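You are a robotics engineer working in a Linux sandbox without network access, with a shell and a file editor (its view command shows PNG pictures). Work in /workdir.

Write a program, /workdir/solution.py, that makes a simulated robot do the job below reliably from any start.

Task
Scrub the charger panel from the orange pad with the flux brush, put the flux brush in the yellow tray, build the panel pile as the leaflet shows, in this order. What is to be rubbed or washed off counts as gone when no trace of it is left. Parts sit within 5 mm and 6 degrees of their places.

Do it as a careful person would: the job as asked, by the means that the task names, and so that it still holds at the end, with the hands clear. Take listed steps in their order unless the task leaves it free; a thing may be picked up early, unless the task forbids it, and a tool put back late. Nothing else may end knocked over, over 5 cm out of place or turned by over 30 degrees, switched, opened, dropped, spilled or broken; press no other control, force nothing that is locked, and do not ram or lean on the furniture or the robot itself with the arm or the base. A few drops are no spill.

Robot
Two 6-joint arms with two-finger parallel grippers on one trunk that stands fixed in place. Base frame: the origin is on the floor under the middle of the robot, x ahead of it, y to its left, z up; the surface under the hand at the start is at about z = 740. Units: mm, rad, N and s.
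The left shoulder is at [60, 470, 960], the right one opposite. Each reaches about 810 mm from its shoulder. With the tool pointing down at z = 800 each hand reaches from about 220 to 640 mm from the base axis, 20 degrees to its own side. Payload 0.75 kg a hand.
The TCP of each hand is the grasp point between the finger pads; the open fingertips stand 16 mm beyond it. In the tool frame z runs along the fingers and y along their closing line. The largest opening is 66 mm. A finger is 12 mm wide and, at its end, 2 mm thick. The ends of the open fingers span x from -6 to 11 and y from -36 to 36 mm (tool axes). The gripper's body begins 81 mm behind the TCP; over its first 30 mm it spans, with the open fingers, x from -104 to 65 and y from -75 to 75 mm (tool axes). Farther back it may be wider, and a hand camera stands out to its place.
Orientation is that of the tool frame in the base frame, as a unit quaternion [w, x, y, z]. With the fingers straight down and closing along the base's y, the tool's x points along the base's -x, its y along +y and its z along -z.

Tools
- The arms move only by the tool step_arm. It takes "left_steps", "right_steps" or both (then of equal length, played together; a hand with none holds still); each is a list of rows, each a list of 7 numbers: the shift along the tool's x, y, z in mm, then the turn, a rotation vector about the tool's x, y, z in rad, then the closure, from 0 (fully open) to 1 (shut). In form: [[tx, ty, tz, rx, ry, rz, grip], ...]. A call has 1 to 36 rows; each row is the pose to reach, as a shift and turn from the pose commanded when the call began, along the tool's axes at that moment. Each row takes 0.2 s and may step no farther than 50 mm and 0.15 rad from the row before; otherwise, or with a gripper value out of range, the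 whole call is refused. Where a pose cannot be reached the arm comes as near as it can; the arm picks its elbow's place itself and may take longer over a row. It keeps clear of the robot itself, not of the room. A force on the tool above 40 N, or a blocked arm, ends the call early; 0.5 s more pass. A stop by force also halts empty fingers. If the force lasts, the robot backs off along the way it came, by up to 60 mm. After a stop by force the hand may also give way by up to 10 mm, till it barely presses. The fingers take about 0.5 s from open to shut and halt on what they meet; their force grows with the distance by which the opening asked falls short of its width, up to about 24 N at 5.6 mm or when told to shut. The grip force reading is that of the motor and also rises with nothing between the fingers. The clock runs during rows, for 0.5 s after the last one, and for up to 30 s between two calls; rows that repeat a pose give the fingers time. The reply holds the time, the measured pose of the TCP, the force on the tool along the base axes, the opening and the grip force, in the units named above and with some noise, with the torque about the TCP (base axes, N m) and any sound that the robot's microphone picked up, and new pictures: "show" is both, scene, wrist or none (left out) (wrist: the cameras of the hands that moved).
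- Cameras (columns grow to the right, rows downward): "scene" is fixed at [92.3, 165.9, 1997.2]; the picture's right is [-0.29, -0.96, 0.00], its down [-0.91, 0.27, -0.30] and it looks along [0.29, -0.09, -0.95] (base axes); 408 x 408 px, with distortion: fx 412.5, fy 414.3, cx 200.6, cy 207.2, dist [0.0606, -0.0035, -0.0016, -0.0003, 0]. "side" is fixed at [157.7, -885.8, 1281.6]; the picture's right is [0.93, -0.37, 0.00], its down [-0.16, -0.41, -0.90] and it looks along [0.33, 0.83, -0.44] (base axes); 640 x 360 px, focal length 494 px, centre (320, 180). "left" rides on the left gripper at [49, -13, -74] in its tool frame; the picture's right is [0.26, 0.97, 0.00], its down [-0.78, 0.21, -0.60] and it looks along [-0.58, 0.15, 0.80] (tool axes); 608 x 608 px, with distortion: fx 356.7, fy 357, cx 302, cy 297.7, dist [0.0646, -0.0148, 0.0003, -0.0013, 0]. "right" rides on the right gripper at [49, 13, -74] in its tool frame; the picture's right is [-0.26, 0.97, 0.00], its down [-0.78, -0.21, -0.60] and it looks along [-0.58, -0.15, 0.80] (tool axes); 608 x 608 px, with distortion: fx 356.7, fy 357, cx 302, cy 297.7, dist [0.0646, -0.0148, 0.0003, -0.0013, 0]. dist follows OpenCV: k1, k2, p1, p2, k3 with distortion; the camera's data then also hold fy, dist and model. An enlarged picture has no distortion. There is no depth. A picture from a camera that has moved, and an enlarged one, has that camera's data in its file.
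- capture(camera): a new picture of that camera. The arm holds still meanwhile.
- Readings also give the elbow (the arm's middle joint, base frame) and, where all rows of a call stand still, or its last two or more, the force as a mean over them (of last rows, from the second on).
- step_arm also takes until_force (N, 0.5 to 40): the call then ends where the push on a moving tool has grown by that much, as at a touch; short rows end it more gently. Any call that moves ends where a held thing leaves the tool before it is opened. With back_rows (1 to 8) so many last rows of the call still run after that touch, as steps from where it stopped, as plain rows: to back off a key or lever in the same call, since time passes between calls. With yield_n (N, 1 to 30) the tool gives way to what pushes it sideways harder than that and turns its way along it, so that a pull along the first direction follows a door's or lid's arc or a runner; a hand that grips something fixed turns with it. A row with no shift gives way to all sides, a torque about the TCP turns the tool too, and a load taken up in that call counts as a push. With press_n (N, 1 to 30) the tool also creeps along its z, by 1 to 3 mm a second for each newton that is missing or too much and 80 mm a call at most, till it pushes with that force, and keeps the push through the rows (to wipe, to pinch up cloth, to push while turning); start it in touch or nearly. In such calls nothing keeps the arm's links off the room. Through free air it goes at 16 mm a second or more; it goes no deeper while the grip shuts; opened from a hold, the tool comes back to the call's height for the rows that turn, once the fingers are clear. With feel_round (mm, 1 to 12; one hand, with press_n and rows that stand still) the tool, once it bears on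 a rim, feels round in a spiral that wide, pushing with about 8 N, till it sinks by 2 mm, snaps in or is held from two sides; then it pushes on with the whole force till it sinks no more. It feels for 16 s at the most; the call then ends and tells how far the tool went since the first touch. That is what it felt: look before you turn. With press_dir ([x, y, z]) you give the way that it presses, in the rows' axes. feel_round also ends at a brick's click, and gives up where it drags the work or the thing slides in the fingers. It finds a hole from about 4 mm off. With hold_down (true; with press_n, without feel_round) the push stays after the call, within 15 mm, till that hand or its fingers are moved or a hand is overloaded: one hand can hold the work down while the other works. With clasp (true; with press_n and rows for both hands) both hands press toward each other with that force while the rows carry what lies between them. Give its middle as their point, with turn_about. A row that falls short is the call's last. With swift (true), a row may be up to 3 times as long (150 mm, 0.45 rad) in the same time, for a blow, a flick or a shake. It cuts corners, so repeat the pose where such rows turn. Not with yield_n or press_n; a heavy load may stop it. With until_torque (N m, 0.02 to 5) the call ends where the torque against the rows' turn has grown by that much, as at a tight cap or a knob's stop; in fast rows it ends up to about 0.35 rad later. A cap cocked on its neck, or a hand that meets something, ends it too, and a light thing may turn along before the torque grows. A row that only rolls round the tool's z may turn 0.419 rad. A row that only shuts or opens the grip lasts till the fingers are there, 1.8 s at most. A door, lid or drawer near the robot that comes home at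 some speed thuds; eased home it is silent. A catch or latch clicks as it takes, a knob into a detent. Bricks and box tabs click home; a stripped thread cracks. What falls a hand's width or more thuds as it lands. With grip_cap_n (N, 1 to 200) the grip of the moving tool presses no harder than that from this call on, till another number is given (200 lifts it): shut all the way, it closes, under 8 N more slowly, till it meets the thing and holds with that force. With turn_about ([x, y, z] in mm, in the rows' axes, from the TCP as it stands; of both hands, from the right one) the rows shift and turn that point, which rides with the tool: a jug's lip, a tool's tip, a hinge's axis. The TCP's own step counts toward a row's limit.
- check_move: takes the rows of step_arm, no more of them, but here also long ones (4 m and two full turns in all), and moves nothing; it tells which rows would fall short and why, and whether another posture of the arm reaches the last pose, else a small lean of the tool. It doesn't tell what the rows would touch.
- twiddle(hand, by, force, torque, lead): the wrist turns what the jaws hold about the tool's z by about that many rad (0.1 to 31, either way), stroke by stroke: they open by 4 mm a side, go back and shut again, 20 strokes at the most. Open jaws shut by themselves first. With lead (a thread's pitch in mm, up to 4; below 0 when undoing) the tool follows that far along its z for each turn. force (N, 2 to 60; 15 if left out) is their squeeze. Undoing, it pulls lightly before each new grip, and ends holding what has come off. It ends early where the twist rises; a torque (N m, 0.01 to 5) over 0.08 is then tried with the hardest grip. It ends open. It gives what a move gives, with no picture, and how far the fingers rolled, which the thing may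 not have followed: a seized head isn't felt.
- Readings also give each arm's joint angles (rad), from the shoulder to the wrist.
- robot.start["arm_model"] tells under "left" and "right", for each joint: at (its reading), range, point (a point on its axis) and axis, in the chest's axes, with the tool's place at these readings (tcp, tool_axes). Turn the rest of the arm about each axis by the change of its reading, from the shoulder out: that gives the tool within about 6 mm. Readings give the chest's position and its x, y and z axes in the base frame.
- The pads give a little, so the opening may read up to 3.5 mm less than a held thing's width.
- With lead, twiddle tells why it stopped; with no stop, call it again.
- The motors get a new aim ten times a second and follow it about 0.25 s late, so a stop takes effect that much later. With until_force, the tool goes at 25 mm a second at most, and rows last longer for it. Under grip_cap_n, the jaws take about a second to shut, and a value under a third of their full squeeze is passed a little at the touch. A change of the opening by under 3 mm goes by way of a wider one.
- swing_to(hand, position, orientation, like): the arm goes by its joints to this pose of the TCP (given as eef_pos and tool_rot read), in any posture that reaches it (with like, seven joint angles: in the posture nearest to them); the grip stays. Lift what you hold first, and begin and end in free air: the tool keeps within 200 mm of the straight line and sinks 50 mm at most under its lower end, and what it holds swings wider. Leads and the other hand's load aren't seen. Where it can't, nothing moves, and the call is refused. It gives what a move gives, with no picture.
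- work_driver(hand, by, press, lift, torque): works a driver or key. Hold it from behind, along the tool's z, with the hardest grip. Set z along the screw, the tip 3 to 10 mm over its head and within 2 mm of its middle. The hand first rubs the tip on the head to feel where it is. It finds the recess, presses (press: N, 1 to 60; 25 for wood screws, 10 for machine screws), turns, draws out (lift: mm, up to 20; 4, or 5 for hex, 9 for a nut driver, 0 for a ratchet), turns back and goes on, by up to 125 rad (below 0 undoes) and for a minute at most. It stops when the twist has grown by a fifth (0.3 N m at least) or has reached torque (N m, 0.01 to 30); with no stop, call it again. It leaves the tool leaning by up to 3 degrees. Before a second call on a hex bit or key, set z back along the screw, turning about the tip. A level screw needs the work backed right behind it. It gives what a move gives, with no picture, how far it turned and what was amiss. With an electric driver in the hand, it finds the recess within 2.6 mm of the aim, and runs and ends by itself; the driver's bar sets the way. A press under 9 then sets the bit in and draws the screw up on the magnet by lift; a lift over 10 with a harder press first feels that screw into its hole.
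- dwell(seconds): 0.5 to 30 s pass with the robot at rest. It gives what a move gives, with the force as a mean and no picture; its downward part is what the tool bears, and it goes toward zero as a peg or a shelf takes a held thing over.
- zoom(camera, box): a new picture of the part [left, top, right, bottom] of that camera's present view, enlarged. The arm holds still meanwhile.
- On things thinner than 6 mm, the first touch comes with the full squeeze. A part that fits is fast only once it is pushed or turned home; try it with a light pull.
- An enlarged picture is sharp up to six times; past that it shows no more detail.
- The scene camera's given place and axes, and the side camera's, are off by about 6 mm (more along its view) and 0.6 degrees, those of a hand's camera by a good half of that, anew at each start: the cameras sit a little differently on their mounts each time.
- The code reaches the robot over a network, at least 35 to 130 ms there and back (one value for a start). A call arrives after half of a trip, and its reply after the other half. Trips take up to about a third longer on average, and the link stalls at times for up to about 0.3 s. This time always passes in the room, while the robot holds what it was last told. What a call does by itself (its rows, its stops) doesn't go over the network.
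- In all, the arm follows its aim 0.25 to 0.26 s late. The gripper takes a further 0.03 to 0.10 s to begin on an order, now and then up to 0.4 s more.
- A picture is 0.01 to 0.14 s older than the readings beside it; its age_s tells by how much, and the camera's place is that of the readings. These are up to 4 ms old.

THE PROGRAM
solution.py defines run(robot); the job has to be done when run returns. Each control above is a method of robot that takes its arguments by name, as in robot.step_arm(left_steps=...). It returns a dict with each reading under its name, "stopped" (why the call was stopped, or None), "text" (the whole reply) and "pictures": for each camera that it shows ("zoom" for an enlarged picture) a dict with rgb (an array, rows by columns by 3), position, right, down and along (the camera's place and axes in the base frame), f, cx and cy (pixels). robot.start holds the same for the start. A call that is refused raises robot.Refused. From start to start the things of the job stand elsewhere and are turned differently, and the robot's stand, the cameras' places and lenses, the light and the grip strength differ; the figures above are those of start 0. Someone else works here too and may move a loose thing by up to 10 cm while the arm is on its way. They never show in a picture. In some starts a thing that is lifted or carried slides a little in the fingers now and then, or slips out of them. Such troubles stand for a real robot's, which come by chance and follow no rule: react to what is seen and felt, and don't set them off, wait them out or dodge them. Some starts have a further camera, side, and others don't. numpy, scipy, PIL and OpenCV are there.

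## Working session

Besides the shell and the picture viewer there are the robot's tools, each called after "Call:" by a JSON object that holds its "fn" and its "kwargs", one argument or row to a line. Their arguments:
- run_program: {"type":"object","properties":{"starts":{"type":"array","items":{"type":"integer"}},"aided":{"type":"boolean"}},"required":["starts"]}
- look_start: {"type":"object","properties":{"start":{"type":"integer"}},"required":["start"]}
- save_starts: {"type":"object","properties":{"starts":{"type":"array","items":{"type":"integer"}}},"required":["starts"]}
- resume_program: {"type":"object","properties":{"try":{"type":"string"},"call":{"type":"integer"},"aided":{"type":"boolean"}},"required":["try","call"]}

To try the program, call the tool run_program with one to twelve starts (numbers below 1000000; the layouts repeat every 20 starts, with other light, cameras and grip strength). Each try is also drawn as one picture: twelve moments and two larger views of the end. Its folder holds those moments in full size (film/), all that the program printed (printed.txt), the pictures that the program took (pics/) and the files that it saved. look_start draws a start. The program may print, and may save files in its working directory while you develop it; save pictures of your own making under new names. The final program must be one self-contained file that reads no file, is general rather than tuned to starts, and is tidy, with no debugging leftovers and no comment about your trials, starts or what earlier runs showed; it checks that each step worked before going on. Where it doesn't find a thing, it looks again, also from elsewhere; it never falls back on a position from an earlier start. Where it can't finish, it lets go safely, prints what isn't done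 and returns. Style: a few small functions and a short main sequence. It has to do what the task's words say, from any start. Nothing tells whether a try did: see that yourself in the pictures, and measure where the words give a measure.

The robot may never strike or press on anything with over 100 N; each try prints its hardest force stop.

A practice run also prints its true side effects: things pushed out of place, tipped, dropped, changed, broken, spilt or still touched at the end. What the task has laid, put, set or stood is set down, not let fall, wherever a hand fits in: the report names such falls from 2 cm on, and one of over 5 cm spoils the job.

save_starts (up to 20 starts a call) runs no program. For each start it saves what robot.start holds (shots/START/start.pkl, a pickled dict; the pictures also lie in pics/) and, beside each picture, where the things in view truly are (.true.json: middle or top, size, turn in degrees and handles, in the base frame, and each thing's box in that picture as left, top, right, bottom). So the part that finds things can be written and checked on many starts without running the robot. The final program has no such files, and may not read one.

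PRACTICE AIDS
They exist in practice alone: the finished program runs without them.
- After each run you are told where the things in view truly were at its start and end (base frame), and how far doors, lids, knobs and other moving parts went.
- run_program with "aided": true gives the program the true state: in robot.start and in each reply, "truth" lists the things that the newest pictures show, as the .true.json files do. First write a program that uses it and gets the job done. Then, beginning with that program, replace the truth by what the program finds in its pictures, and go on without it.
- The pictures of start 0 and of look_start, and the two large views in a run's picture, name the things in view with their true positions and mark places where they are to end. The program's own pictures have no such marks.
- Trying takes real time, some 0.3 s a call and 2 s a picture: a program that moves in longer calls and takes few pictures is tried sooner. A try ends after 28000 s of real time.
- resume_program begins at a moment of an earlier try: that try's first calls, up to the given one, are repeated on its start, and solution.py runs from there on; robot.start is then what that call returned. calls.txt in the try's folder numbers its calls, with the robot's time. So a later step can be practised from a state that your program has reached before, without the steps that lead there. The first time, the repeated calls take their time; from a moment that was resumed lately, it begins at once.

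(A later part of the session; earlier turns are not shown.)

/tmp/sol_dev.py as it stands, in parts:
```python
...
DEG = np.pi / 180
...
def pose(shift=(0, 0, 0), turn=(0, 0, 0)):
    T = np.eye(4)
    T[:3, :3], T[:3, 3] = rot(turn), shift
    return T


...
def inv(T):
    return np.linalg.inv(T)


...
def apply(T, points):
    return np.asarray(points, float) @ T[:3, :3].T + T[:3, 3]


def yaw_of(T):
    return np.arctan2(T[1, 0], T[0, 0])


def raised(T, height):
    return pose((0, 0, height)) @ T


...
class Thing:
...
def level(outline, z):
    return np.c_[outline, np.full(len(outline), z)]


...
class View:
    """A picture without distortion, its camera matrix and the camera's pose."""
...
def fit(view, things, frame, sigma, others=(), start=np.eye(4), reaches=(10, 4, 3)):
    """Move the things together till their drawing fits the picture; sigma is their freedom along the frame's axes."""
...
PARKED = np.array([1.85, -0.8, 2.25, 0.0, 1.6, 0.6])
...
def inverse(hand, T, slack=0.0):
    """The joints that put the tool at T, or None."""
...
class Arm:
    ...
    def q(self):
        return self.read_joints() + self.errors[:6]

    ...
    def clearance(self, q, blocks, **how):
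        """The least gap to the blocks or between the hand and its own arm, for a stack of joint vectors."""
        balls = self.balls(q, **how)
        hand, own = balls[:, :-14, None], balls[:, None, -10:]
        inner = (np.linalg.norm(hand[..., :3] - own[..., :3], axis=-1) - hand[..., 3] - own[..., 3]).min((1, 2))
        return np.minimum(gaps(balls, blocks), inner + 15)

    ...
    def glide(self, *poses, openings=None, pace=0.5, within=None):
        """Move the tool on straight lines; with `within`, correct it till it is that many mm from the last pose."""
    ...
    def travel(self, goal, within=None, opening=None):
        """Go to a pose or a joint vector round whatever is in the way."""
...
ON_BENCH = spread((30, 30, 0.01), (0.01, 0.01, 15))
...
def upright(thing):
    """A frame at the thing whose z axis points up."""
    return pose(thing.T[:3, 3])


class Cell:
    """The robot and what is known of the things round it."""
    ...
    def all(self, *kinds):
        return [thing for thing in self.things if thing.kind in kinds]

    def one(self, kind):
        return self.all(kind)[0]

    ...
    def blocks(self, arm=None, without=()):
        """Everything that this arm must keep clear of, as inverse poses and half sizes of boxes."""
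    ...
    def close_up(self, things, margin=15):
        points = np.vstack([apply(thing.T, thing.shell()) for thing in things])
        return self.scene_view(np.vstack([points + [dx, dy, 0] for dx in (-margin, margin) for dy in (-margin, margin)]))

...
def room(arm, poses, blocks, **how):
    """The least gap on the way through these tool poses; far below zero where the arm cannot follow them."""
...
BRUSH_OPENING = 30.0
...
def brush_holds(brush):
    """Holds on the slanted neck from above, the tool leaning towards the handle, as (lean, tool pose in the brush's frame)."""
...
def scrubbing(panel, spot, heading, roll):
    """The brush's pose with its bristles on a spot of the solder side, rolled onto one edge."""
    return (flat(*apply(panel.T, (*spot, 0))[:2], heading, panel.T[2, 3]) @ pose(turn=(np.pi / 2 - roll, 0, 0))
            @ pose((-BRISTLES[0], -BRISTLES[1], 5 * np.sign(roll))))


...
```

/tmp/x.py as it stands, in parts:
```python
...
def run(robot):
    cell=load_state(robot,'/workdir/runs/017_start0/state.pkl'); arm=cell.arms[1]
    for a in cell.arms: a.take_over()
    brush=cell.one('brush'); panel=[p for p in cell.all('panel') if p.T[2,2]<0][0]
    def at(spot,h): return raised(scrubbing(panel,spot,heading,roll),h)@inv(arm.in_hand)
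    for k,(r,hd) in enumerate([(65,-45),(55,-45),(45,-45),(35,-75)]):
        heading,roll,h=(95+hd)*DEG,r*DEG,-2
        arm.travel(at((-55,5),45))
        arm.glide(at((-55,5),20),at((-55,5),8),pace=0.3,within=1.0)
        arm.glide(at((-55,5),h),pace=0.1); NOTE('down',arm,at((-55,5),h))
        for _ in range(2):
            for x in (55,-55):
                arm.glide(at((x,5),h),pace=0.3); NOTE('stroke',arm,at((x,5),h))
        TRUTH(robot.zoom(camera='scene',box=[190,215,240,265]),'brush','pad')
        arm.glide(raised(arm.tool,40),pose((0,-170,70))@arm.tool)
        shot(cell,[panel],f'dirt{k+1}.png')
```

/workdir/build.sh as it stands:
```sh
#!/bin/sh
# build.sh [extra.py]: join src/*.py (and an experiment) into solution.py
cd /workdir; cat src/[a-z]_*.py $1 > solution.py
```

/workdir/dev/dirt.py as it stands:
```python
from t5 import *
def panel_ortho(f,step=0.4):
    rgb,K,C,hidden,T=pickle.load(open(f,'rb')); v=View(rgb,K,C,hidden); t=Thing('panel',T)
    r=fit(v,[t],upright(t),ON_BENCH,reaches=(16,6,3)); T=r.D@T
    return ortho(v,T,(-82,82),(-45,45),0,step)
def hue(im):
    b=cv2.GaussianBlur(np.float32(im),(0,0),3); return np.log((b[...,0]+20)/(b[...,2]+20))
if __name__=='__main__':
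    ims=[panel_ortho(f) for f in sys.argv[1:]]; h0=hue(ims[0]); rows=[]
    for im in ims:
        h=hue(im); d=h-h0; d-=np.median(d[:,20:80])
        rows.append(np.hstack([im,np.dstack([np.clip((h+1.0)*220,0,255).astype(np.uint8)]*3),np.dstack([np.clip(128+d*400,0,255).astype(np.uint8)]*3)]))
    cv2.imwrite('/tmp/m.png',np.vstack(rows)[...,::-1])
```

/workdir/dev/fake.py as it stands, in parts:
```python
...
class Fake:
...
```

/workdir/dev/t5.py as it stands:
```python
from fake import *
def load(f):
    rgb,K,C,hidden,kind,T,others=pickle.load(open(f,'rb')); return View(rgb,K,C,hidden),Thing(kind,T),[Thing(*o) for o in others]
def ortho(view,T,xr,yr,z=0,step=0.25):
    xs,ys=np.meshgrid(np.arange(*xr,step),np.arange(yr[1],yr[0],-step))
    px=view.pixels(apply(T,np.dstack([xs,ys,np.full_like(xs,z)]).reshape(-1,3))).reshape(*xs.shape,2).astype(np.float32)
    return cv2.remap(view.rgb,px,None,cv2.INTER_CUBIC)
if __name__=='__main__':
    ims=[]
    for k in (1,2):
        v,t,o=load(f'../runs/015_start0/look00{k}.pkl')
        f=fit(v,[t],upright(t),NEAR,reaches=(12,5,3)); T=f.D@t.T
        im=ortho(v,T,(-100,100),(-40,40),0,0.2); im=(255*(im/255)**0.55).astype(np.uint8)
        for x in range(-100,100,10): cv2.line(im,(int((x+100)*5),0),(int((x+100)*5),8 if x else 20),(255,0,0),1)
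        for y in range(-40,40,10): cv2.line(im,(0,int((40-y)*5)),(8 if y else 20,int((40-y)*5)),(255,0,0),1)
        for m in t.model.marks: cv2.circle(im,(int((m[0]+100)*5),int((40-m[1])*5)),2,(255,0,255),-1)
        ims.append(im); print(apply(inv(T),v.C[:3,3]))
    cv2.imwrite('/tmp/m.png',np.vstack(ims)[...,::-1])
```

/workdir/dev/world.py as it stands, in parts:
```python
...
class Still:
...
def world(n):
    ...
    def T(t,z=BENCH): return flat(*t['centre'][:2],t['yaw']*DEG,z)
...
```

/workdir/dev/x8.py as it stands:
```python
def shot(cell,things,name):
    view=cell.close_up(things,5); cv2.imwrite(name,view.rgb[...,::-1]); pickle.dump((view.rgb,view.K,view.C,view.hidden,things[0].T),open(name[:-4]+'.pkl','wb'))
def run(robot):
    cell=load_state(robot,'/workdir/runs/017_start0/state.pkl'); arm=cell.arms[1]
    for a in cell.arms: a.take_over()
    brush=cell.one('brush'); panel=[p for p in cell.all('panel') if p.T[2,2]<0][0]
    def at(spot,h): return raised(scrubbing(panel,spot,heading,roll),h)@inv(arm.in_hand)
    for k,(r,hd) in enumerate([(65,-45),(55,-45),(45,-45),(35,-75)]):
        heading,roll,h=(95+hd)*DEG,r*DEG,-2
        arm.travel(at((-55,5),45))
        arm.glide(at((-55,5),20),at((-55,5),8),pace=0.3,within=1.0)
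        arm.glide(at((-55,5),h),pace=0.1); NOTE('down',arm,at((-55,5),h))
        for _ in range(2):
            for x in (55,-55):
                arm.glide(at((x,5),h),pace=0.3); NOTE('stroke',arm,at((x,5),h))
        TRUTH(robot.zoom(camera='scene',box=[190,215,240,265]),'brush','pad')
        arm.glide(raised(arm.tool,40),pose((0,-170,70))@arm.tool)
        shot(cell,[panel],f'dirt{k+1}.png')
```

Call:
{"fn": "resume_program", "kwargs": {
  "try": "017_start0",
  "call": 60,
  "aided": true
}}

```text
start 0: the program crashed; ended at 165 s after 12 calls; force stops 0; side effects: pile brush is still touched; picture: runs/019_start0/film.png
truly, at the start (base frame, mm): flux brush middle [371.0, -242.0, 747.0], turned 96.0 degrees; charger panel middle [389.0, 37.0, 754.0], turned 95.0 degrees; yellow tray top [585.0, -382.0, 744.0], turned -83.0 degrees; panel carrier middle [575.0, 34.0, 778.0], turned -89.0 degrees; charger panel middle [477.0, -185.0, 749.0], turned 85.0 degrees; charger panel middle [608.0, -192.0, 749.0], turned -86.0 degrees; separator sheet middle [588.0, 379.0, 838.0], turned -2.0 degrees; charger panel middle [375.0, 246.0, 749.0], turned 67.0 degrees; charger panel middle [509.0, 246.0, 749.0], turned -88.0 degrees; separator sheet middle [589.0, 419.0, 838.0], turned -2.0 degrees; charger panel middle [647.0, 261.0, 749.0], turned -106.0 degrees; cardboard cover middle [591.0, 462.0, 838.0], turned -2.0 degrees; orange pad middle [389.0, 37.0, 742.0], turned -87.0 degrees; yellow tray middle [585.0, -382.0, 750.0], turned -83.0 degrees
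truly, at the end (base frame, mm): flux brush middle [339.0, -38.0, 775.0], turned 46.0 degrees; charger panel middle [389.0, 37.0, 754.0], turned 95.0 degrees; yellow tray top [585.0, -382.0, 744.0], turned -83.0 degrees; panel carrier middle [575.0, 34.0, 778.0], turned -89.0 degrees; charger panel middle [477.0, -185.0, 749.0], turned 85.0 degrees; charger panel middle [608.0, -192.0, 749.0], turned -86.0 degrees; separator sheet middle [588.0, 379.0, 838.0], turned -2.0 degrees; charger panel middle [375.0, 246.0, 749.0], turned 67.0 degrees; charger panel middle [509.0, 246.0, 749.0], turned -88.0 degrees; separator sheet middle [589.0, 419.0, 838.0], turned -2.0 degrees; charger panel middle [647.0, 261.0, 749.0], turned -106.0 degrees; cardboard cover middle [591.0, 462.0, 838.0], turned -2.0 degrees; orange pad middle [390.0, 37.0, 742.0], turned -87.0 degrees; yellow tray middle [585.0, -382.0, 750.0], turned -83.0 degrees
down t=153 off [ 0.3  1.9  2.9  0.5 -0.5  0.3] F [0.4, 1.3, 8.0]
stroke t=156 off [ 3.  -0.6  2.8  0.1 -0.2 -0.1] F [-10.5, -16.1, 4.2]
stroke t=159 off [ 0.2  2.5  1.6  0.2 -0.1  0.2] F [9.5, 12.2, -4.0]
stroke t=162 off [ 1.5 -1.   0.8  0.1 -0.3  0.1] F [-8.7, -17.1, 3.7]
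stroke t=164 off [ 0.   1.9  0.3 -0.1 -0.2  0.4] F [9.3, 11.4, -3.0]
   true flux brush [339.0, -38.0, 775.0] 46.0 73 [749.0, 801.0]
   true orange pad [390.0, 37.0, 742.0] -87.0 0 [740.0, 745.0]
Traceback (most recent call last):
  File "solution.py", line 1290, in run
    arm.glide(raised(arm.tool,40),pose((0,-170,70))@arm.tool)
    ~~~~~~~~~^^^^^^^^^^^^^^^^^^^^^^^^^^^^^^^^^^^^^^^^^^^^^^^^
  File "solution.py", line 592, in glide
    raise Trouble(f'the {self.hand} arm cannot reach')
<run_path>.Trouble: the right arm cannot reach
```

```bash
cd /workdir/dev; python dirt.py ../runs/017_start0/dirt0.pkl ../runs/019_start0/dirt?.pkl; python -c "
import cv2;im=cv2.imread('/tmp/m.png');cv2.imwrite('/tmp/m.png',cv2.resize(im,None,fx=.7,fy=.7,interpolation=cv2.INTER_AREA))"
```

```text
Traceback (most recent call last):
  File "/workdir/dev/dirt.py", line 9, in <module>
    ims=[panel_ortho(f) for f in sys.argv[1:]]; h0=hue(ims[0]); rows=[]
         ~~~~~~~~~~~^^^
  File "/workdir/dev/dirt.py", line 3, in panel_ortho
    rgb,K,C,hidden,T=pickle.load(open(f,'rb')); v=View(rgb,K,C,hidden); t=Thing('panel',T)
                                 ~~~~^^^^^^^^
FileNotFoundError: [Errno 2] No such file or directory: '../runs/019_start0/dirt?.pkl'
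```

View /tmp/m.png

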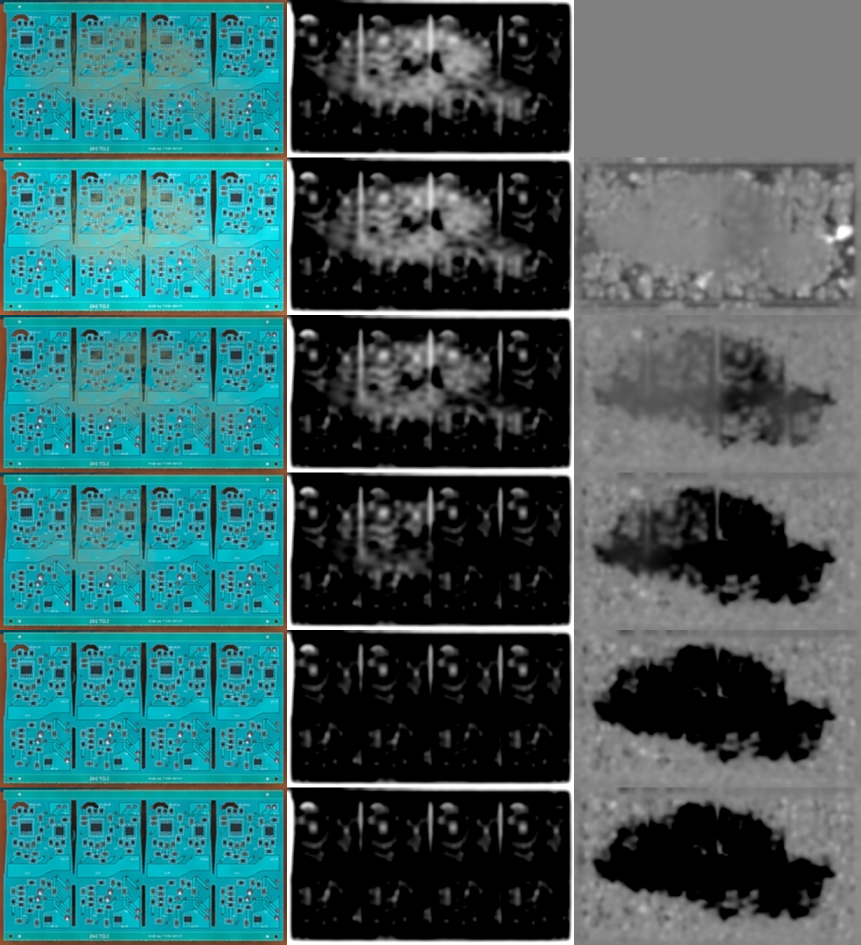

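```bash
cd /workdir; ls shots/4/pics shots/2/pics shots/9/pics shots/19/pics | grep png; python - <<'E'
import cv2,glob
ims=[cv2.imread(f) for n in (4,2,9,19,13,17,5) for f in glob.glob(f'shots/{n}/pics/*side.png')][:2]
sc=[cv2.resize(cv2.imread(glob.glob(f'shots/{n}/pics/*scene.png')[0]),(640,640),interpolation=cv2.INTER_CUBIC) for n in (4,2)]
import numpy as np
im=np.vstack([np.hstack(ims),np.hstack(sc)]); cv2.imwrite('/tmp/m.png',(255*(im/255)**0.7).astype(np.uint8))
E
```

```text
000_left.png
000_right.png
000_scene.png
000_side.png
000_left.png
000_right.png
000_scene.png
000_side.png
000_left.png
000_right.png
000_scene.png
000_side.png
000_left.png
000_right.png
000_scene.png
000_side.png
```

View /tmp/m.png

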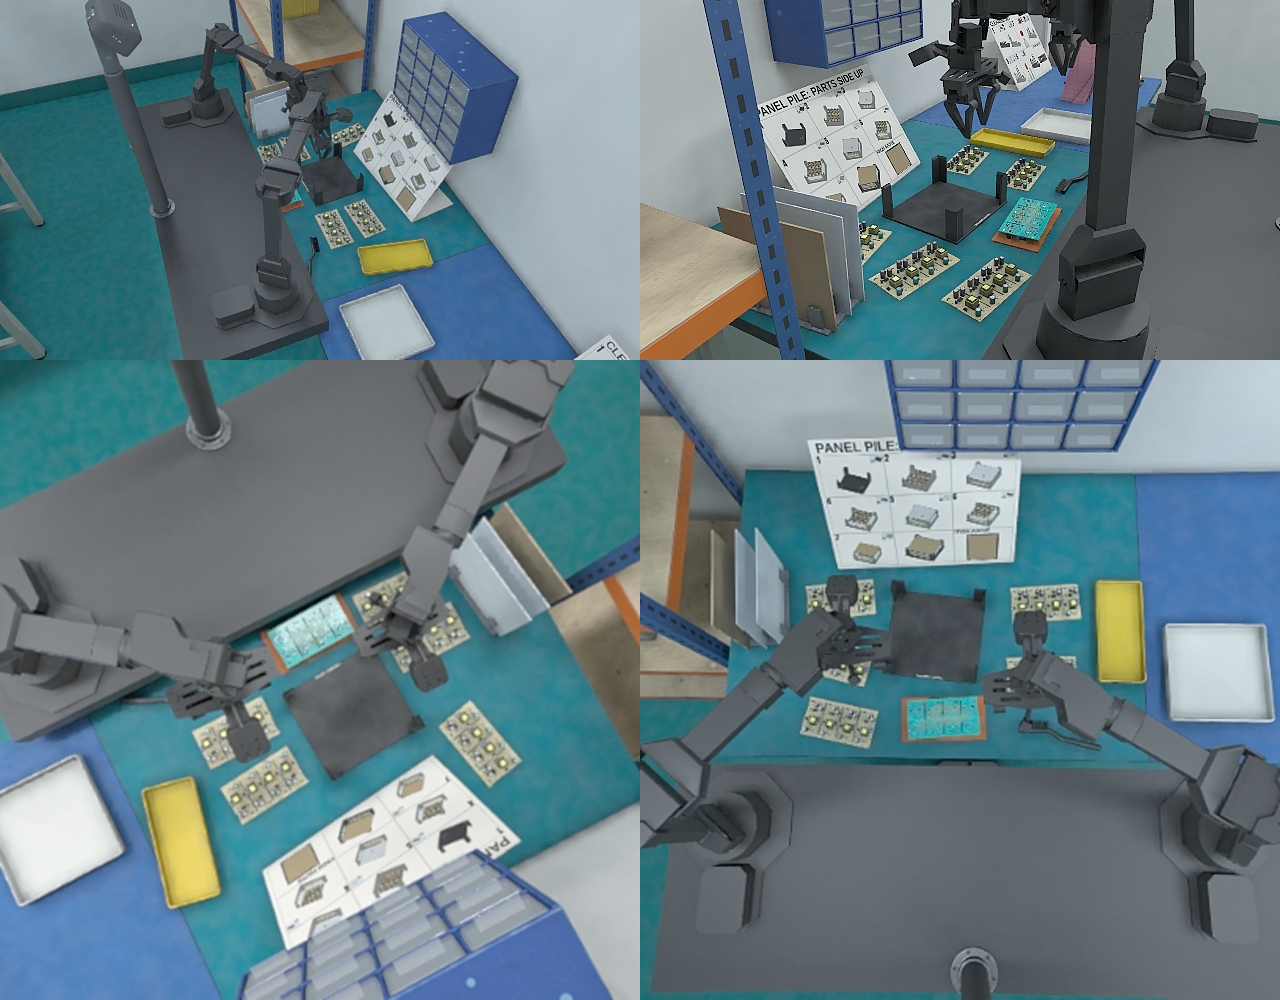

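```bash
cd /workdir; python - <<'E'
s=open('dev/x8.py').read()
s=s.replace("arm.glide(raised(arm.tool,40),pose((0,-170,70))@arm.tool)","arm.glide(raised(arm.tool,40)); arm.travel(PARKED)")
s=s.replace("[(65,-45),(55,-45),(45,-45),(35,-75)]","[(50,-45),(50,-45),(40,-45)]")
s=s.replace("for _ in range(2):","for _ in range(1+k):")
open('dev/x8.py','w').write(s)
E
cat dev/debug.py dev/x8.py > /tmp/x.py; ./build.sh /tmp/x.py
```

```text
(no output)
```

Call:
{"fn": "resume_program", "kwargs": {
  "try": "017_start0",
  "call": 60,
  "aided": true
}}

```text
start 0: the program crashed; ended at 150 s after 5 calls; force stops 0; side effects: pile brush is still touched; picture: runs/020_start0/film.png
truly, at the start (base frame, mm): flux brush middle [371.0, -242.0, 747.0], turned 96.0 degrees; charger panel middle [389.0, 37.0, 754.0], turned 95.0 degrees; yellow tray top [585.0, -382.0, 744.0], turned -83.0 degrees; panel carrier middle [575.0, 34.0, 778.0], turned -89.0 degrees; charger panel middle [477.0, -185.0, 749.0], turned 85.0 degrees; charger panel middle [608.0, -192.0, 749.0], turned -86.0 degrees; separator sheet middle [588.0, 379.0, 838.0], turned -2.0 degrees; charger panel middle [375.0, 246.0, 749.0], turned 67.0 degrees; charger panel middle [509.0, 246.0, 749.0], turned -88.0 degrees; separator sheet middle [589.0, 419.0, 838.0], turned -2.0 degrees; charger panel middle [647.0, 261.0, 749.0], turned -106.0 degrees; cardboard cover middle [591.0, 462.0, 838.0], turned -2.0 degrees; orange pad middle [389.0, 37.0, 742.0], turned -87.0 degrees; yellow tray middle [585.0, -382.0, 750.0], turned -83.0 degrees
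truly, at the end (base frame, mm): flux brush middle [343.0, -43.0, 829.0], turned 49.0 degrees; charger panel middle [389.0, 37.0, 754.0], turned 95.0 degrees; yellow tray top [585.0, -382.0, 744.0], turned -83.0 degrees; panel carrier middle [575.0, 34.0, 778.0], turned -89.0 degrees; charger panel middle [477.0, -185.0, 749.0], turned 85.0 degrees; charger panel middle [608.0, -192.0, 749.0], turned -86.0 degrees; separator sheet middle [588.0, 379.0, 838.0], turned -2.0 degrees; charger panel middle [375.0, 246.0, 749.0], turned 67.0 degrees; charger panel middle [509.0, 246.0, 749.0], turned -88.0 degrees; separator sheet middle [589.0, 419.0, 838.0], turned -2.0 degrees; charger panel middle [647.0, 261.0, 749.0], turned -106.0 degrees; cardboard cover middle [591.0, 462.0, 838.0], turned -2.0 degrees; orange pad middle [389.0, 37.0, 742.0], turned -87.0 degrees; yellow tray middle [585.0, -382.0, 750.0], turned -83.0 degrees
Traceback (most recent call last):
  File "solution.py", line 1284, in run
    arm.glide(at((-55,5),20),at((-55,5),8),pace=0.3,within=1.0)
    ~~~~~~~~~^^^^^^^^^^^^^^^^^^^^^^^^^^^^^^^^^^^^^^^^^^^^^^^^^^
  File "solution.py", line 592, in glide
    raise Trouble(f'the {self.hand} arm cannot reach')
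<run_path>.Trouble: the right arm cannot reach
```

```bash
cd /workdir/dev; python dirt.py ../runs/017_start0/dirt0.pkl ../runs/020_start0/dirt?.pkl; python -c "
import cv2;im=cv2.imread('/tmp/m.png');cv2.imwrite('/tmp/m.png',cv2.resize(im,None,fx=.7,fy=.7,interpolation=cv2.INTER_AREA))"
```

```text
Traceback (most recent call last):
  File "/workdir/dev/dirt.py", line 9, in <module>
    ims=[panel_ortho(f) for f in sys.argv[1:]]; h0=hue(ims[0]); rows=[]
         ~~~~~~~~~~~^^^
  File "/workdir/dev/dirt.py", line 3, in panel_ortho
    rgb,K,C,hidden,T=pickle.load(open(f,'rb')); v=View(rgb,K,C,hidden); t=Thing('panel',T)
                                 ~~~~^^^^^^^^
FileNotFoundError: [Errno 2] No such file or directory: '../runs/020_start0/dirt?.pkl'
```

View /tmp/m.png

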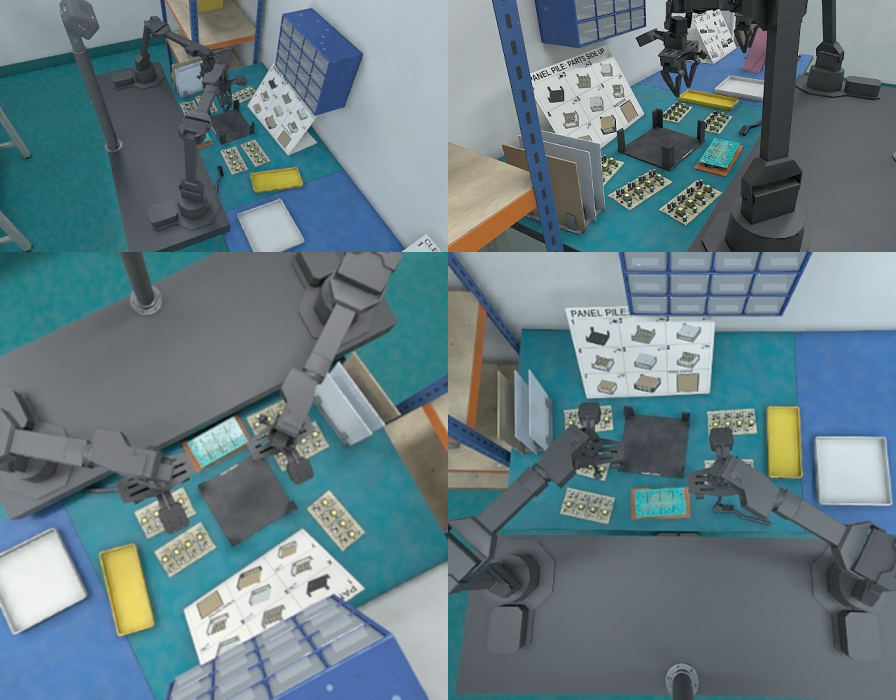

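```bash
cd /workdir; python - <<'E'
s=open('dev/x8.py').read()
s=s.replace("[(50,-45),(50,-45),(40,-45)]","[(50,-30),(50,-30),(40,-30)]")
open('dev/x8.py','w').write(s)
E
cd dev; python - <<'E'
from world import *
c=world(0); brush=c.one('brush'); panel=[p for p in c.all('panel') if p.T[2,2]<0][0]
G=list(brush_holds(brush))[3][1]; print(G)
G=[g for l,g in brush_holds(brush) if abs(l-15*DEG)<.01 and g[0,0]>0][0]
for r,hd in ((50,-30),(50,-135),(50,-105),(40,-135),(40,-30)):
    print(r,hd,[ (lambda q: None if q is None else q[3:].round(2))(inverse('right',raised(scrubbing(panel,(x,5),(95+hd)*DEG,r*DEG),h)@G)) for x,h in ((-55,45),(-55,0),(0,0),(55,0))])
E
```

```text
[[ 0.8  -0.56  0.21  2.39]
 [-0.54 -0.83 -0.14  1.11]
 [ 0.26  0.   -0.97 11.06]
 [ 0.    0.    0.    1.  ]]
50 -30 [None, None, None, None]
50 -135 [array([-0.59,  0.66, -0.23]), array([-0.67,  0.58, -0.13]), array([-0.57,  0.73, -0.23]), array([-0.48,  0.97, -0.35])]
50 -105 [array([-0.06,  0.35, -1.21]), array([-0.09,  0.24, -1.18]), array([-0.16,  0.37, -1.06]), array([-0.17,  0.52, -1.02])]
40 -135 [array([-1.  ,  0.48,  0.21]), array([-1.18,  0.43,  0.41]), array([-0.95,  0.54,  0.19]), array([-0.76,  0.69, -0.01])]
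40 -30 [None, None, None, None]
```

```bash
cd /workdir; sed -i 's/\[(50,-30),(50,-30),(40,-30)\]/[(50,-135),(50,-135),(40,-135)]/' dev/x8.py; cat dev/debug.py dev/x8.py > /tmp/x.py; ./build.sh /tmp/x.py
```

```text
(no output)
```

Call:
{"fn": "resume_program", "kwargs": {
  "try": "017_start0",
  "call": 60,
  "aided": true
}}

```text
start 0: the program ran to its end; ended at 228 s after 40 calls; force stops 0; side effects: pile brush is still touched; picture: runs/021_start0/film.png
truly, at the start (base frame, mm): flux brush middle [371.0, -242.0, 747.0], turned 96.0 degrees; charger panel middle [389.0, 37.0, 754.0], turned 95.0 degrees; yellow tray top [585.0, -382.0, 744.0], turned -83.0 degrees; panel carrier middle [575.0, 34.0, 778.0], turned -89.0 degrees; charger panel middle [477.0, -185.0, 749.0], turned 85.0 degrees; charger panel middle [608.0, -192.0, 749.0], turned -86.0 degrees; separator sheet middle [588.0, 379.0, 838.0], turned -2.0 degrees; charger panel middle [375.0, 246.0, 749.0], turned 67.0 degrees; charger panel middle [509.0, 246.0, 749.0], turned -88.0 degrees; separator sheet middle [589.0, 419.0, 838.0], turned -2.0 degrees; charger panel middle [647.0, 261.0, 749.0], turned -106.0 degrees; cardboard cover middle [591.0, 462.0, 838.0], turned -2.0 degrees; orange pad middle [389.0, 37.0, 742.0], turned -87.0 degrees; yellow tray middle [585.0, -382.0, 750.0], turned -83.0 degrees
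truly, at the end (base frame, mm): flux brush middle [12.0, -327.0, 1040.0], turned -76.0 degrees; charger panel middle [389.0, 37.0, 754.0], turned 95.0 degrees; yellow tray top [585.0, -382.0, 744.0], turned -83.0 degrees; panel carrier middle [575.0, 34.0, 778.0], turned -89.0 degrees; charger panel middle [477.0, -185.0, 749.0], turned 85.0 degrees; charger panel middle [608.0, -192.0, 749.0], turned -86.0 degrees; separator sheet middle [588.0, 379.0, 838.0], turned -2.0 degrees; charger panel middle [375.0, 246.0, 749.0], turned 67.0 degrees; charger panel middle [509.0, 246.0, 749.0], turned -88.0 degrees; separator sheet middle [589.0, 419.0, 838.0], turned -2.0 degrees; charger panel middle [647.0, 261.0, 749.0], turned -106.0 degrees; cardboard cover middle [591.0, 462.0, 838.0], turned -2.0 degrees
down t=150 off [-0.1  0.8  4.5 -0.2 -0.4  0.9] F [-0.3, -2.5, 7.4]
stroke t=154 off [ 4.3 -1.4  4.9  0.1 -0.1 -0.1] F [-7.5, -23.3, 6.2]
stroke t=157 off [-1.3  3.4  4.1  0.2 -0.1  0.7] F [4.7, 15.2, -2.9]
   true flux brush [369.0, 42.0, 786.0] -43.0 55 [760.0, 811.0]
   true orange pad [389.0, 37.0, 742.0] -87.0 0 [740.0, 745.0]
down t=171 off [ 0.4  0.9  3.   0.1 -0.2  0.1] F [-2.1, -5.7, 6.2]
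stroke t=175 off [ 2.3 -1.   3.4  0.1 -0.1  0.5] F [-8.2, -23.6, 6.0]
stroke t=179 off [-1.6  1.9  2.1  0.3 -0.2  0.5] F [5.1, 13.2, -3.2]
stroke t=183 off [ 2.2 -1.4  3.2  0.2 -0.1  0.3] F [-8.0, -22.9, 5.0]
stroke t=187 off [-1.6  2.6  2.9  0.2 -0.1  0.6] F [5.5, 15.5, -3.7]
   true flux brush [368.0, 41.0, 784.0] -45.0 57 [754.0, 813.0]
   true orange pad [389.0, 37.0, 742.0] -87.0 0 [740.0, 745.0]
down t=203 off [ 0.5  0.   1.8  0.2  0.  -0.1] F [-4.2, -4.1, 6.2]
stroke t=207 off [ 2.5 -1.   2.3  0.2 -0.1 -0.1] F [-4.9, -19.0, 4.8]
stroke t=210 off [-0.4  2.1  1.7 -0.  -0.3  0.2] F [5.4, 13.4, -6.1]
stroke t=213 off [ 2.  -1.5  2.   0.2  0.  -0.1] F [-6.4, -19.5, 5.1]
stroke t=216 off [ 0.   2.6  1.8  0.3 -0.1  0.2] F [4.0, 12.9, -5.5]
stroke t=220 off [-0.  -0.2  2.   0.1 -0.   0.1] F [-6.9, -18.5, 3.3]
stroke t=223 off [-0.2  2.3  1.9  0.3 -0.1 -0.1] F [5.2, 13.7, -6.3]
   true flux brush [368.0, 38.0, 788.0] -46.0 47 [756.0, 820.0]
   true orange pad [389.0, 37.0, 742.0] -87.0 0 [740.0, 745.0]
```

```bash
cd /workdir/dev; python dirt.py ../runs/017_start0/dirt0.pkl ../runs/021_start0/dirt?.pkl && python -c "
import cv2;im=cv2.imread('/tmp/m.png');cv2.imwrite('/tmp/m.png',cv2.resize(im,None,fx=.7,fy=.7,interpolation=cv2.INTER_AREA))"
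```

```text
(no output)
```

View /tmp/m.png

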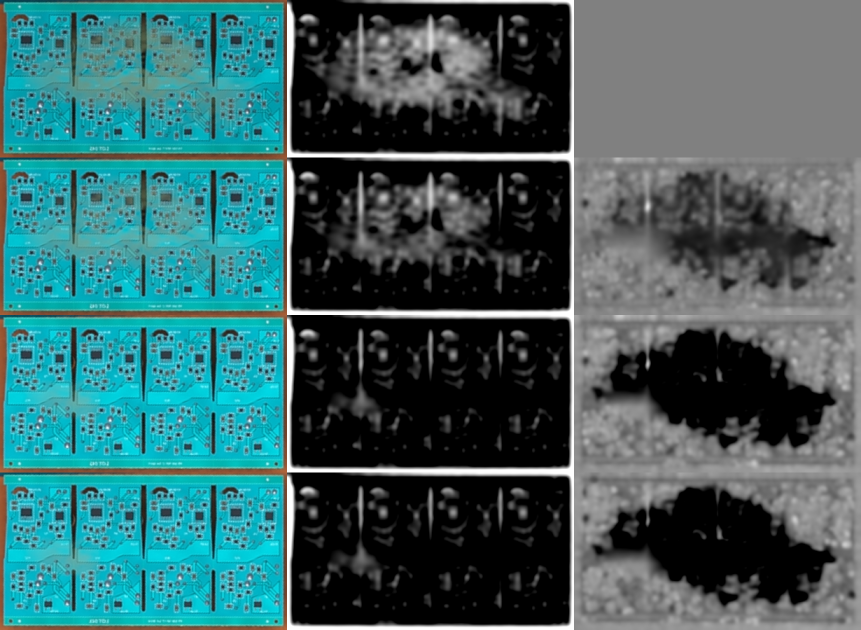

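```bash
cd /workdir/dev; cat > t6.py <<'E'
from world import *
for n in range(20):
    c=world(n); brush=c.one('brush'); panel=[p for p in c.all('panel') if p.T[2,2]<0][0]
    arm=c.arms[1]; blocks=c.blocks(arm,[brush]); print('layout',n,end=' ')
    found=[]
    for lean,G in brush_holds(brush):
        if room(arm,[brush.T@G,raised(brush.T@G,40)],blocks,opening=BRUSH_OPENING,skip=3)<0: continue
        handle = apply(inv(G), [(-91, 18, 0), (-91, 30, 0), (-50, 10, 0)])
        for roll in (16,24,32,40,48,56,64):
            for hd in range(-180,180,10):
                poses=[scrubbing(panel,s,yaw_of(panel.T)+hd*DEG,roll*DEG)@G for s in ((-58,-16),(0,-16),(58,-16),(58,24),(0,24),(-58,24))]
                g=room(arm,poses+[raised(poses[-1],40)],blocks,opening=12,load=handle,skip=3)
                if g>5: found.append((roll,round(lean/DEG),int(np.sign(G[0,0])),hd,round(g)))
    print(sorted(found)[:6])
E
time python t6.py
```

```text
layout 0 [(16, 15, -1, -140, 5), (16, 15, -1, -130, 9), (16, 15, -1, -100, 6), (16, 15, -1, -90, 14), (16, 15, 1, -140, 5), (16, 15, 1, -130, 10)]
layout 1 [(16, 15, -1, -120, 8), (16, 15, -1, -90, 9), (16, 15, 1, -120, 7), (16, 15, 1, -90, 8), (16, 15, 1, -80, 9), (16, 30, -1, -140, 9)]
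layout 2 []
layout 3 [(16, 15, -1, -170, 6), (16, 15, -1, -130, 6), (16, 15, -1, -90, 10), (16, 15, 1, -170, 9), (16, 15, 1, -130, 6), (16, 15, 1, -90, 10)]
layout 4 [(64, 0, -1, 10, 15), (64, 0, -1, 20, 12), (64, 0, -1, 30, 9)]
layout 5 []
layout 6 [(16, 15, -1, -130, 7), (16, 15, -1, -120, 10), (16, 15, -1, -90, 8), (16, 15, 1, -130, 8), (16, 15, 1, -120, 10), (16, 15, 1, -90, 8)]
layout 7 [(16, 15, -1, -130, 8), (16, 15, -1, -90, 12), (16, 15, 1, -140, 5), (16, 15, 1, -130, 10), (16, 15, 1, -90, 12), (16, 15, 1, -80, 9)]
layout 8 [(40, 15, -1, -50, 12), (48, 15, -1, -50, 7), (48, 15, -1, -40, 23), (56, 0, -1, -120, 11), (56, 15, -1, -40, 18), (64, 15, -1, -40, 14)]
layout 9 [(48, 0, -1, -10, 6), (56, 0, -1, 0, 21), (64, 0, -1, 0, 18), (64, 0, -1, 10, 22)]
layout 10 [(16, 15, -1, -90, 10), (24, 0, -1, -110, 6), (24, 0, -1, -100, 7), (24, 15, -1, -90, 9), (32, 0, -1, -170, 12), (32, 0, -1, -160, 10)]
layout 11 [(16, 15, -1, -170, 8), (16, 15, -1, -160, 6), (16, 15, -1, -150, 6), (16, 15, -1, -140, 6), (16, 15, -1, -130, 7), (16, 15, -1, -90, 10)]
layout 12 [(32, 0, -1, -90, 8), (32, 15, -1, -50, 7), (40, 0, -1, -90, 9), (40, 15, -1, -50, 8)]
layout 13 [(24, 30, 1, -20, 6), (32, 30, 1, -20, 7), (40, 30, 1, -10, 7), (48, 30, 1, -10, 7), (48, 30, 1, 0, 8), (48, 30, 1, 10, 8)]
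layout 14 [(40, 15, -1, -40, 15), (40, 15, -1, -30, 22), (40, 15, -1, -20, 23), (40, 15, -1, -10, 6), (48, 0, -1, -170, 7), (48, 0, -1, -40, 8)]
layout 15 [(40, 15, -1, -30, 13), (48, 15, -1, -30, 7), (64, 15, -1, -20, 17)]
layout 16 [(40, 15, -1, -40, 13), (40, 15, -1, -30, 21), (40, 15, -1, -20, 22), (48, 0, -1, -40, 7), (48, 15, -1, -40, 7), (48, 15, -1, -30, 25)]
layout 17 [(48, 15, -1, -30, 12), (56, 15, -1, -30, 6), (64, 15, -1, -20, 22)]
layout 18 [(16, 15, 1, -80, 6), (24, 15, -1, -80, 6), (24, 15, -1, -70, 14), (24, 15, 1, -80, 6), (24, 15, 1, -70, 7), (32, 0, -1, -150, 14)]
layout 19 [(56, 0, -1, -10, 6), (56, 0, -1, 0, 12), (56, 0, 1, 10, 7), (64, 0, -1, -10, 15), (64, 0, -1, 0, 20), (64, 0, -1, 10, 15)]
real	0m12.721s
user	0m12.358s
sys	0m0.345s
```

```bash
cd /workdir/dev; cat > t7.py <<'E'
from world import *
for n in (2,5,12):
    c=world(n); brush=c.one('brush'); panel=[p for p in c.all('panel') if p.T[2,2]<0][0]
    arm=c.arms[1]; blocks=c.blocks(arm,[brush]); print('layout',n)
    for lean,G in list(brush_holds(brush))[:4]:
        q=inverse('right',brush.T@G,1.0); print(round(lean/DEG),np.sign(G[0,0]),q,arm.clearance(q,blocks,opening=30,skip=3))
        for roll,hd in ((56,0),(56,-20),(56,20),(56,-40)):
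            qs=[inverse('right',scrubbing(panel,s,yaw_of(panel.T)+hd*DEG,roll*DEG)@G,1.0) for s in ((-58,-16),(58,24))]
            print('     ',roll,hd,*qs,arm.clearance(qs,blocks,opening=12,skip=3))
E
python t7.py | head -44
```

```text
layout 2
0 -1.0 [ 0.98  0.43  2.12  0.    0.59 -0.  ] [13.66]
      56 0 [ 0.95  0.92  1.13  0.45  1.5  -0.22] [1.02 1.38 0.2  0.5  1.9  0.05] [28.36  3.49]
      56 -20 [ 0.95  0.8   1.38  0.59  1.25 -0.02] [1.02 1.38 0.2  0.58 1.72 0.36] [21.03  5.53]
      56 20 [ 0.98  1.06  0.83  0.31  1.75 -0.44] [ 1.03  1.38  0.2   0.37  2.04 -0.27] [10.78  3.63]
      56 -40 [0.97 0.7  1.58 0.73 0.99 0.17] [1.04 1.12 0.73 0.62 1.29 0.52] [23.27 23.84]
0 1.0 [0.98 0.42 2.14 0.   0.58 3.14] [11.2]
      56 0 [0.95 0.9  1.17 0.45 1.49 2.91] [ 1.02  1.38  0.2   0.5   1.9  -3.09] [23.85 -1.32]
      56 -20 [0.95 0.78 1.41 0.59 1.24 3.11] [ 1.02  1.38  0.2   0.58  1.72 -2.78] [33.23  7.34]
      56 20 [0.97 1.04 0.88 0.3  1.74 2.69] [1.03 1.38 0.2  0.37 2.04 2.87] [15.57 -8.23]
      56 -40 [ 0.97  0.69  1.6   0.74  0.98 -2.98] [ 1.04  1.09  0.78  0.62  1.27 -2.63] [28.71 24.15]
15 -1.0 [ 0.98  0.35  2.33  0.    0.2  -0.  ] [-0.94]
      56 0 [ 0.94  0.73  1.47  0.53  1.13 -0.32] [1.01 1.27 0.37 0.48 1.58 0.01] [40.72 15.83]
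      56 -20 [ 0.97  0.63  1.66  0.65  0.88 -0.09] [1.04 1.01 0.91 0.52 1.17 0.22] [38.69 18.71]
      56 20 [ 0.93  0.85  1.22  0.41  1.38 -0.54] [ 1.    1.36  0.2   0.44  1.82 -0.27] [36.75 18.64]
      56 -40 [1.04 0.56 1.79 0.73 0.64 0.19] [1.1  0.9  1.12 0.51 0.89 0.53] [34.03 28.27]
15 1.0 [0.98 0.35 2.35 0.   0.18 3.14] [-6.94]
      56 0 [0.94 0.71 1.49 0.54 1.12 2.81] [1.01 1.2  0.51 0.49 1.52 3.12] [41.34 16.26]
      56 -20 [0.98 0.62 1.68 0.65 0.87 3.05] [ 1.05  0.98  0.95  0.53  1.15 -2.93] [39.11 21.35]
      56 20 [0.93 0.83 1.25 0.41 1.36 2.59] [1.   1.36 0.2  0.44 1.82 2.87] [36.6  11.14]
      56 -40 [ 1.05  0.56  1.81  0.73  0.63 -2.95] [ 1.11  0.89  1.14  0.52  0.87 -2.61] [34.4  28.36]
layout 5
0 -1.0 [1.   0.48 2.02 0.   0.64 0.02] [19.16]
      56 0 [1.   0.91 1.15 0.56 1.36 0.02] [1.01 1.38 0.2  0.56 1.77 0.28] [34.2  20.71]
      56 -20 [1.02 0.79 1.38 0.69 1.08 0.22] [1.03 1.38 0.2  0.59 1.57 0.59] [29.2  23.93]
      56 20 [ 1.01  1.07  0.82  0.44  1.66 -0.18] [ 1.02  1.38  0.2   0.47  1.94 -0.03] [27.26 14.42]
      56 -40 [1.07 0.71 1.55 0.8  0.81 0.44] [1.07 1.2  0.57 0.59 1.2  0.81] [28.18 23.84]
0 1.0 [ 1.    0.47  2.04  0.    0.63 -3.12] [16.57]
      56 0 [ 1.01  0.89  1.18  0.56  1.35 -3.13] [ 1.01  1.38  0.2   0.56  1.77 -2.86] [35.   16.11]
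      56 -20 [ 1.03  0.78  1.41  0.69  1.07 -2.92] [ 1.03  1.38  0.2   0.59  1.57 -2.55] [33.23 24.19]
      56 20 [1.01 1.04 0.87 0.44 1.64 2.95] [1.02 1.38 0.2  0.47 1.94 3.11] [25.64 -5.49]
      56 -40 [ 1.08  0.7   1.56  0.8   0.8  -2.7 ] [ 1.07  1.17  0.62  0.59  1.18 -2.34] [28.71 24.15]
15 -1.0 [ 1.    0.39  2.24 -0.03  0.25  0.05] [4.19]
      56 0 [ 1.02  0.72  1.47  0.6   0.97 -0.05] [1.03 1.36 0.2  0.49 1.53 0.3 ] [40.72 21.4 ]
      56 -20 [1.08 0.65 1.62 0.66 0.72 0.24] [1.08 1.07 0.78 0.48 1.09 0.52] [34.87 28.27]
      56 20 [ 0.99  0.83  1.25  0.5   1.24 -0.29] [ 1.    1.36  0.2   0.48  1.7  -0.03] [38.47 14.91]
      56 -40 [1.17 0.61 1.69 0.6  0.5  0.66] [1.14 0.99 0.93 0.38 0.85 0.92] [22.57 28.27]
15 1.0 [ 1.    0.39  2.26 -0.03  0.23 -3.09] [-3.24]
      56 0 [1.03 0.71 1.5  0.61 0.96 3.09] [ 1.03  1.28  0.35  0.49  1.46 -2.87] [41.34 22.42]
      56 -20 [ 1.09  0.64  1.64  0.67  0.71 -2.9 ] [ 1.08  1.05  0.82  0.49  1.07 -2.62] [31.   28.36]
      56 20 [0.99 0.82 1.28 0.51 1.22 2.85] [1.   1.36 0.2  0.48 1.7  3.11] [39.16 15.27]
      56 -40 [ 1.18  0.61  1.7   0.6   0.49 -2.47] [ 1.15  0.98  0.95  0.38  0.84 -2.22] [17.59 28.36]
layout 12
0 -1.0 [0.98 0.72 1.53 0.   0.89 0.  ] [21.7]
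```

```bash
cd /workdir/dev; cat > t8.py <<'E'
from t5 import *
def haze(view,T):
    grid=np.mgrid[-79.75:80:0.5,-39.75:40:0.5].transpose(1,2,0)
    pixels=np.float32(view.pixels(apply(T,level(grid.reshape(-1,2),0)))).reshape(grid.shape)
    boards=np.float32(cv2.remap(view.rgb,pixels,None,cv2.INTER_LINEAR)).reshape(4,80,160,3)
    plain=np.float32(boards[...,1].min(0)>0.6*np.median(boards[...,1]))
    plain[:5]=plain[-5:]=0
    smooth=np.array([cv2.GaussianBlur(b*plain[...,None],(0,0),5) for b in boards])+1
    brown=smooth[...,0]/smooth[...,1:].mean(-1)
    return (brown-brown.min(0)).reshape(320,160)
if __name__=='__main__':
    rows=[]
    for f in sys.argv[1:]:
        if f.isdigit():
            r=Fake(int(f)); c=Cell(r); u=[t for t in r.start['truth'] if t['name']=='charger panel' and t['tilt']>90]
            from world import world
            t=[p for p in world(int(f)).all('panel') if p.T[2,2]<0][0]; v=c.close_up([t],25); T=t.T
        else:
            rgb,K,C,hidden,T=pickle.load(open(f,'rb')); v=View(rgb,K,C,hidden); t=Thing('panel',T)
        r=fit(v,[t],upright(t),ON_BENCH,reaches=(26,16,6,3)); T=r.D@T
        h=haze(v,T); print(f,r.good,r.visible,h.reshape(4,-1).max(1).round(3)*100)
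        rows.append(np.hstack([cv2.resize(ortho(v,T,(-80,80),(-40,40),0,0.5),(320,160)),np.dstack([np.clip(h.T[::-1]*1200,0,255).astype(np.uint8)]*3)]))
    if len(rows)%2: rows.append(rows[0]*0)
    cv2.imwrite('/tmp/m.png',np.vstack([np.hstack(rows[i:i+2]) for i in range(0,len(rows),2)])[...,::-1])
E
python t8.py ../runs/018_start0/dirt?.pkl ../runs/021_start0/dirt[23].pkl 0 1 2 3
```

```text
../runs/018_start0/dirt1.pkl 56 78 [37.4 52.9 50.1 32.6]
../runs/018_start0/dirt2.pkl 56 78 [31.3 42.1 20.3  8.5]
../runs/018_start0/dirt3.pkl 56 78 [12.9 15.   9.2  9.1]
../runs/018_start0/dirt4.pkl 56 78 [11.  15.3  9.3  9.2]
../runs/021_start0/dirt2.pkl 54 79 [39.  42.9  9.6  8.4]
../runs/021_start0/dirt3.pkl 54 78 [38.6 42.7  9.7 10.1]
0 58 83 [43.7 62.5 66.2 41.9]
1 61 83 [46.3 66.1 68.7 44.5]
2 19 74 [44.5 63.5 67.9 43.6]
3 61 75 [14.1 43.4 47.4 44.7]
```

View /tmp/m.png

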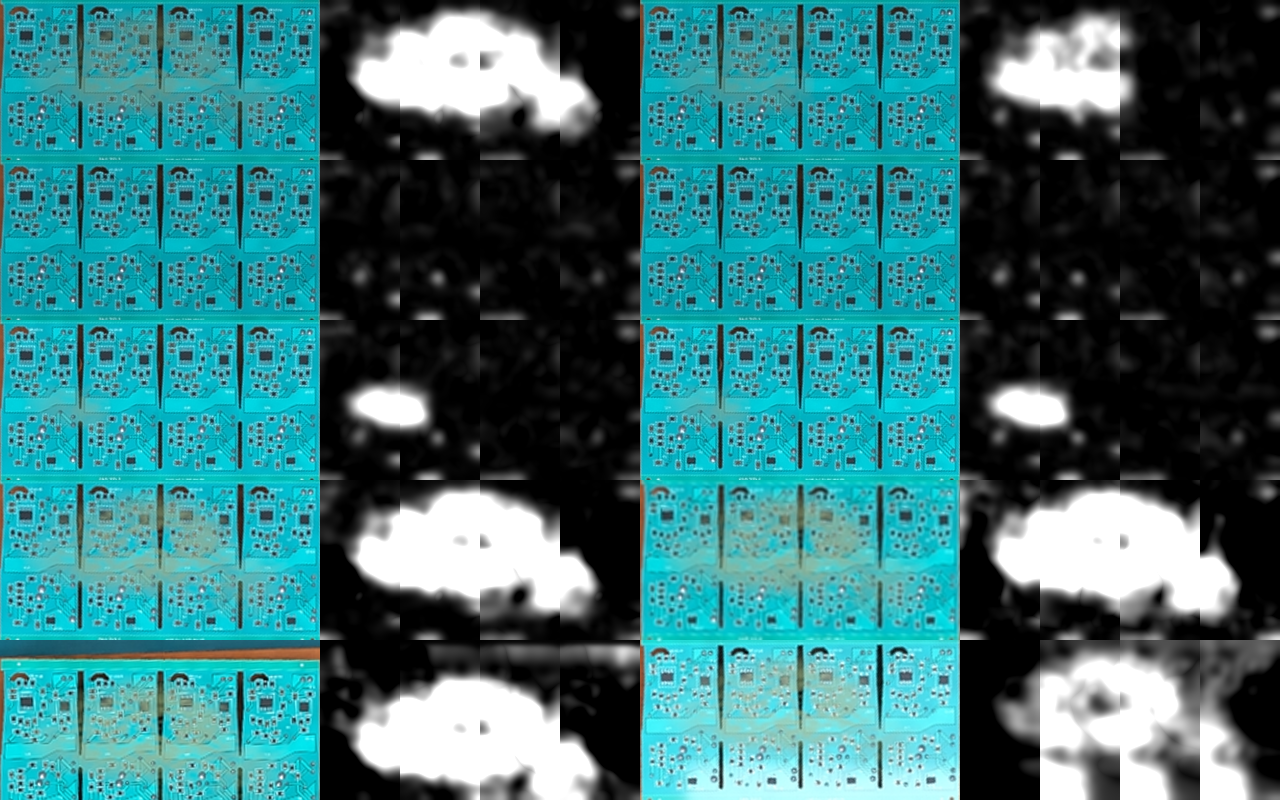

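```bash
cd /workdir/dev; python - <<'E'
s=open('t8.py').read()
s=s.replace("""    brown=smooth[...,0]/smooth[...,1:].mean(-1)
    return (brown-brown.min(0)).reshape(320,160)""","""    tints=smooth[...,:2]/smooth[...,2:]
    return ((tints-tints.min(0))*[1,3]).min(-1).reshape(320,160)*(np.abs(grid[...,1]-2)<34)""")
s=s.replace("h.T[::-1]*1200","h.T[::-1]*1200")
open('t8.py','w').write(s)
E
python t8.py ../runs/018_start0/dirt[23].pkl ../runs/021_start0/dirt[23].pkl 1 3
```

```text
../runs/018_start0/dirt2.pkl 56 78 [12.1 20.   7.3  1.7]
../runs/018_start0/dirt3.pkl 56 78 [2.5 1.7 1.3 2.4]
../runs/021_start0/dirt2.pkl 54 79 [17.2 17.9  1.2  2. ]
../runs/021_start0/dirt3.pkl 54 78 [17.7 19.3  1.1  1.3]
1 61 83 [21.4 46.2 46.4 23.5]
3 61 75 [13.2 34.4 37.4 14.2]
```

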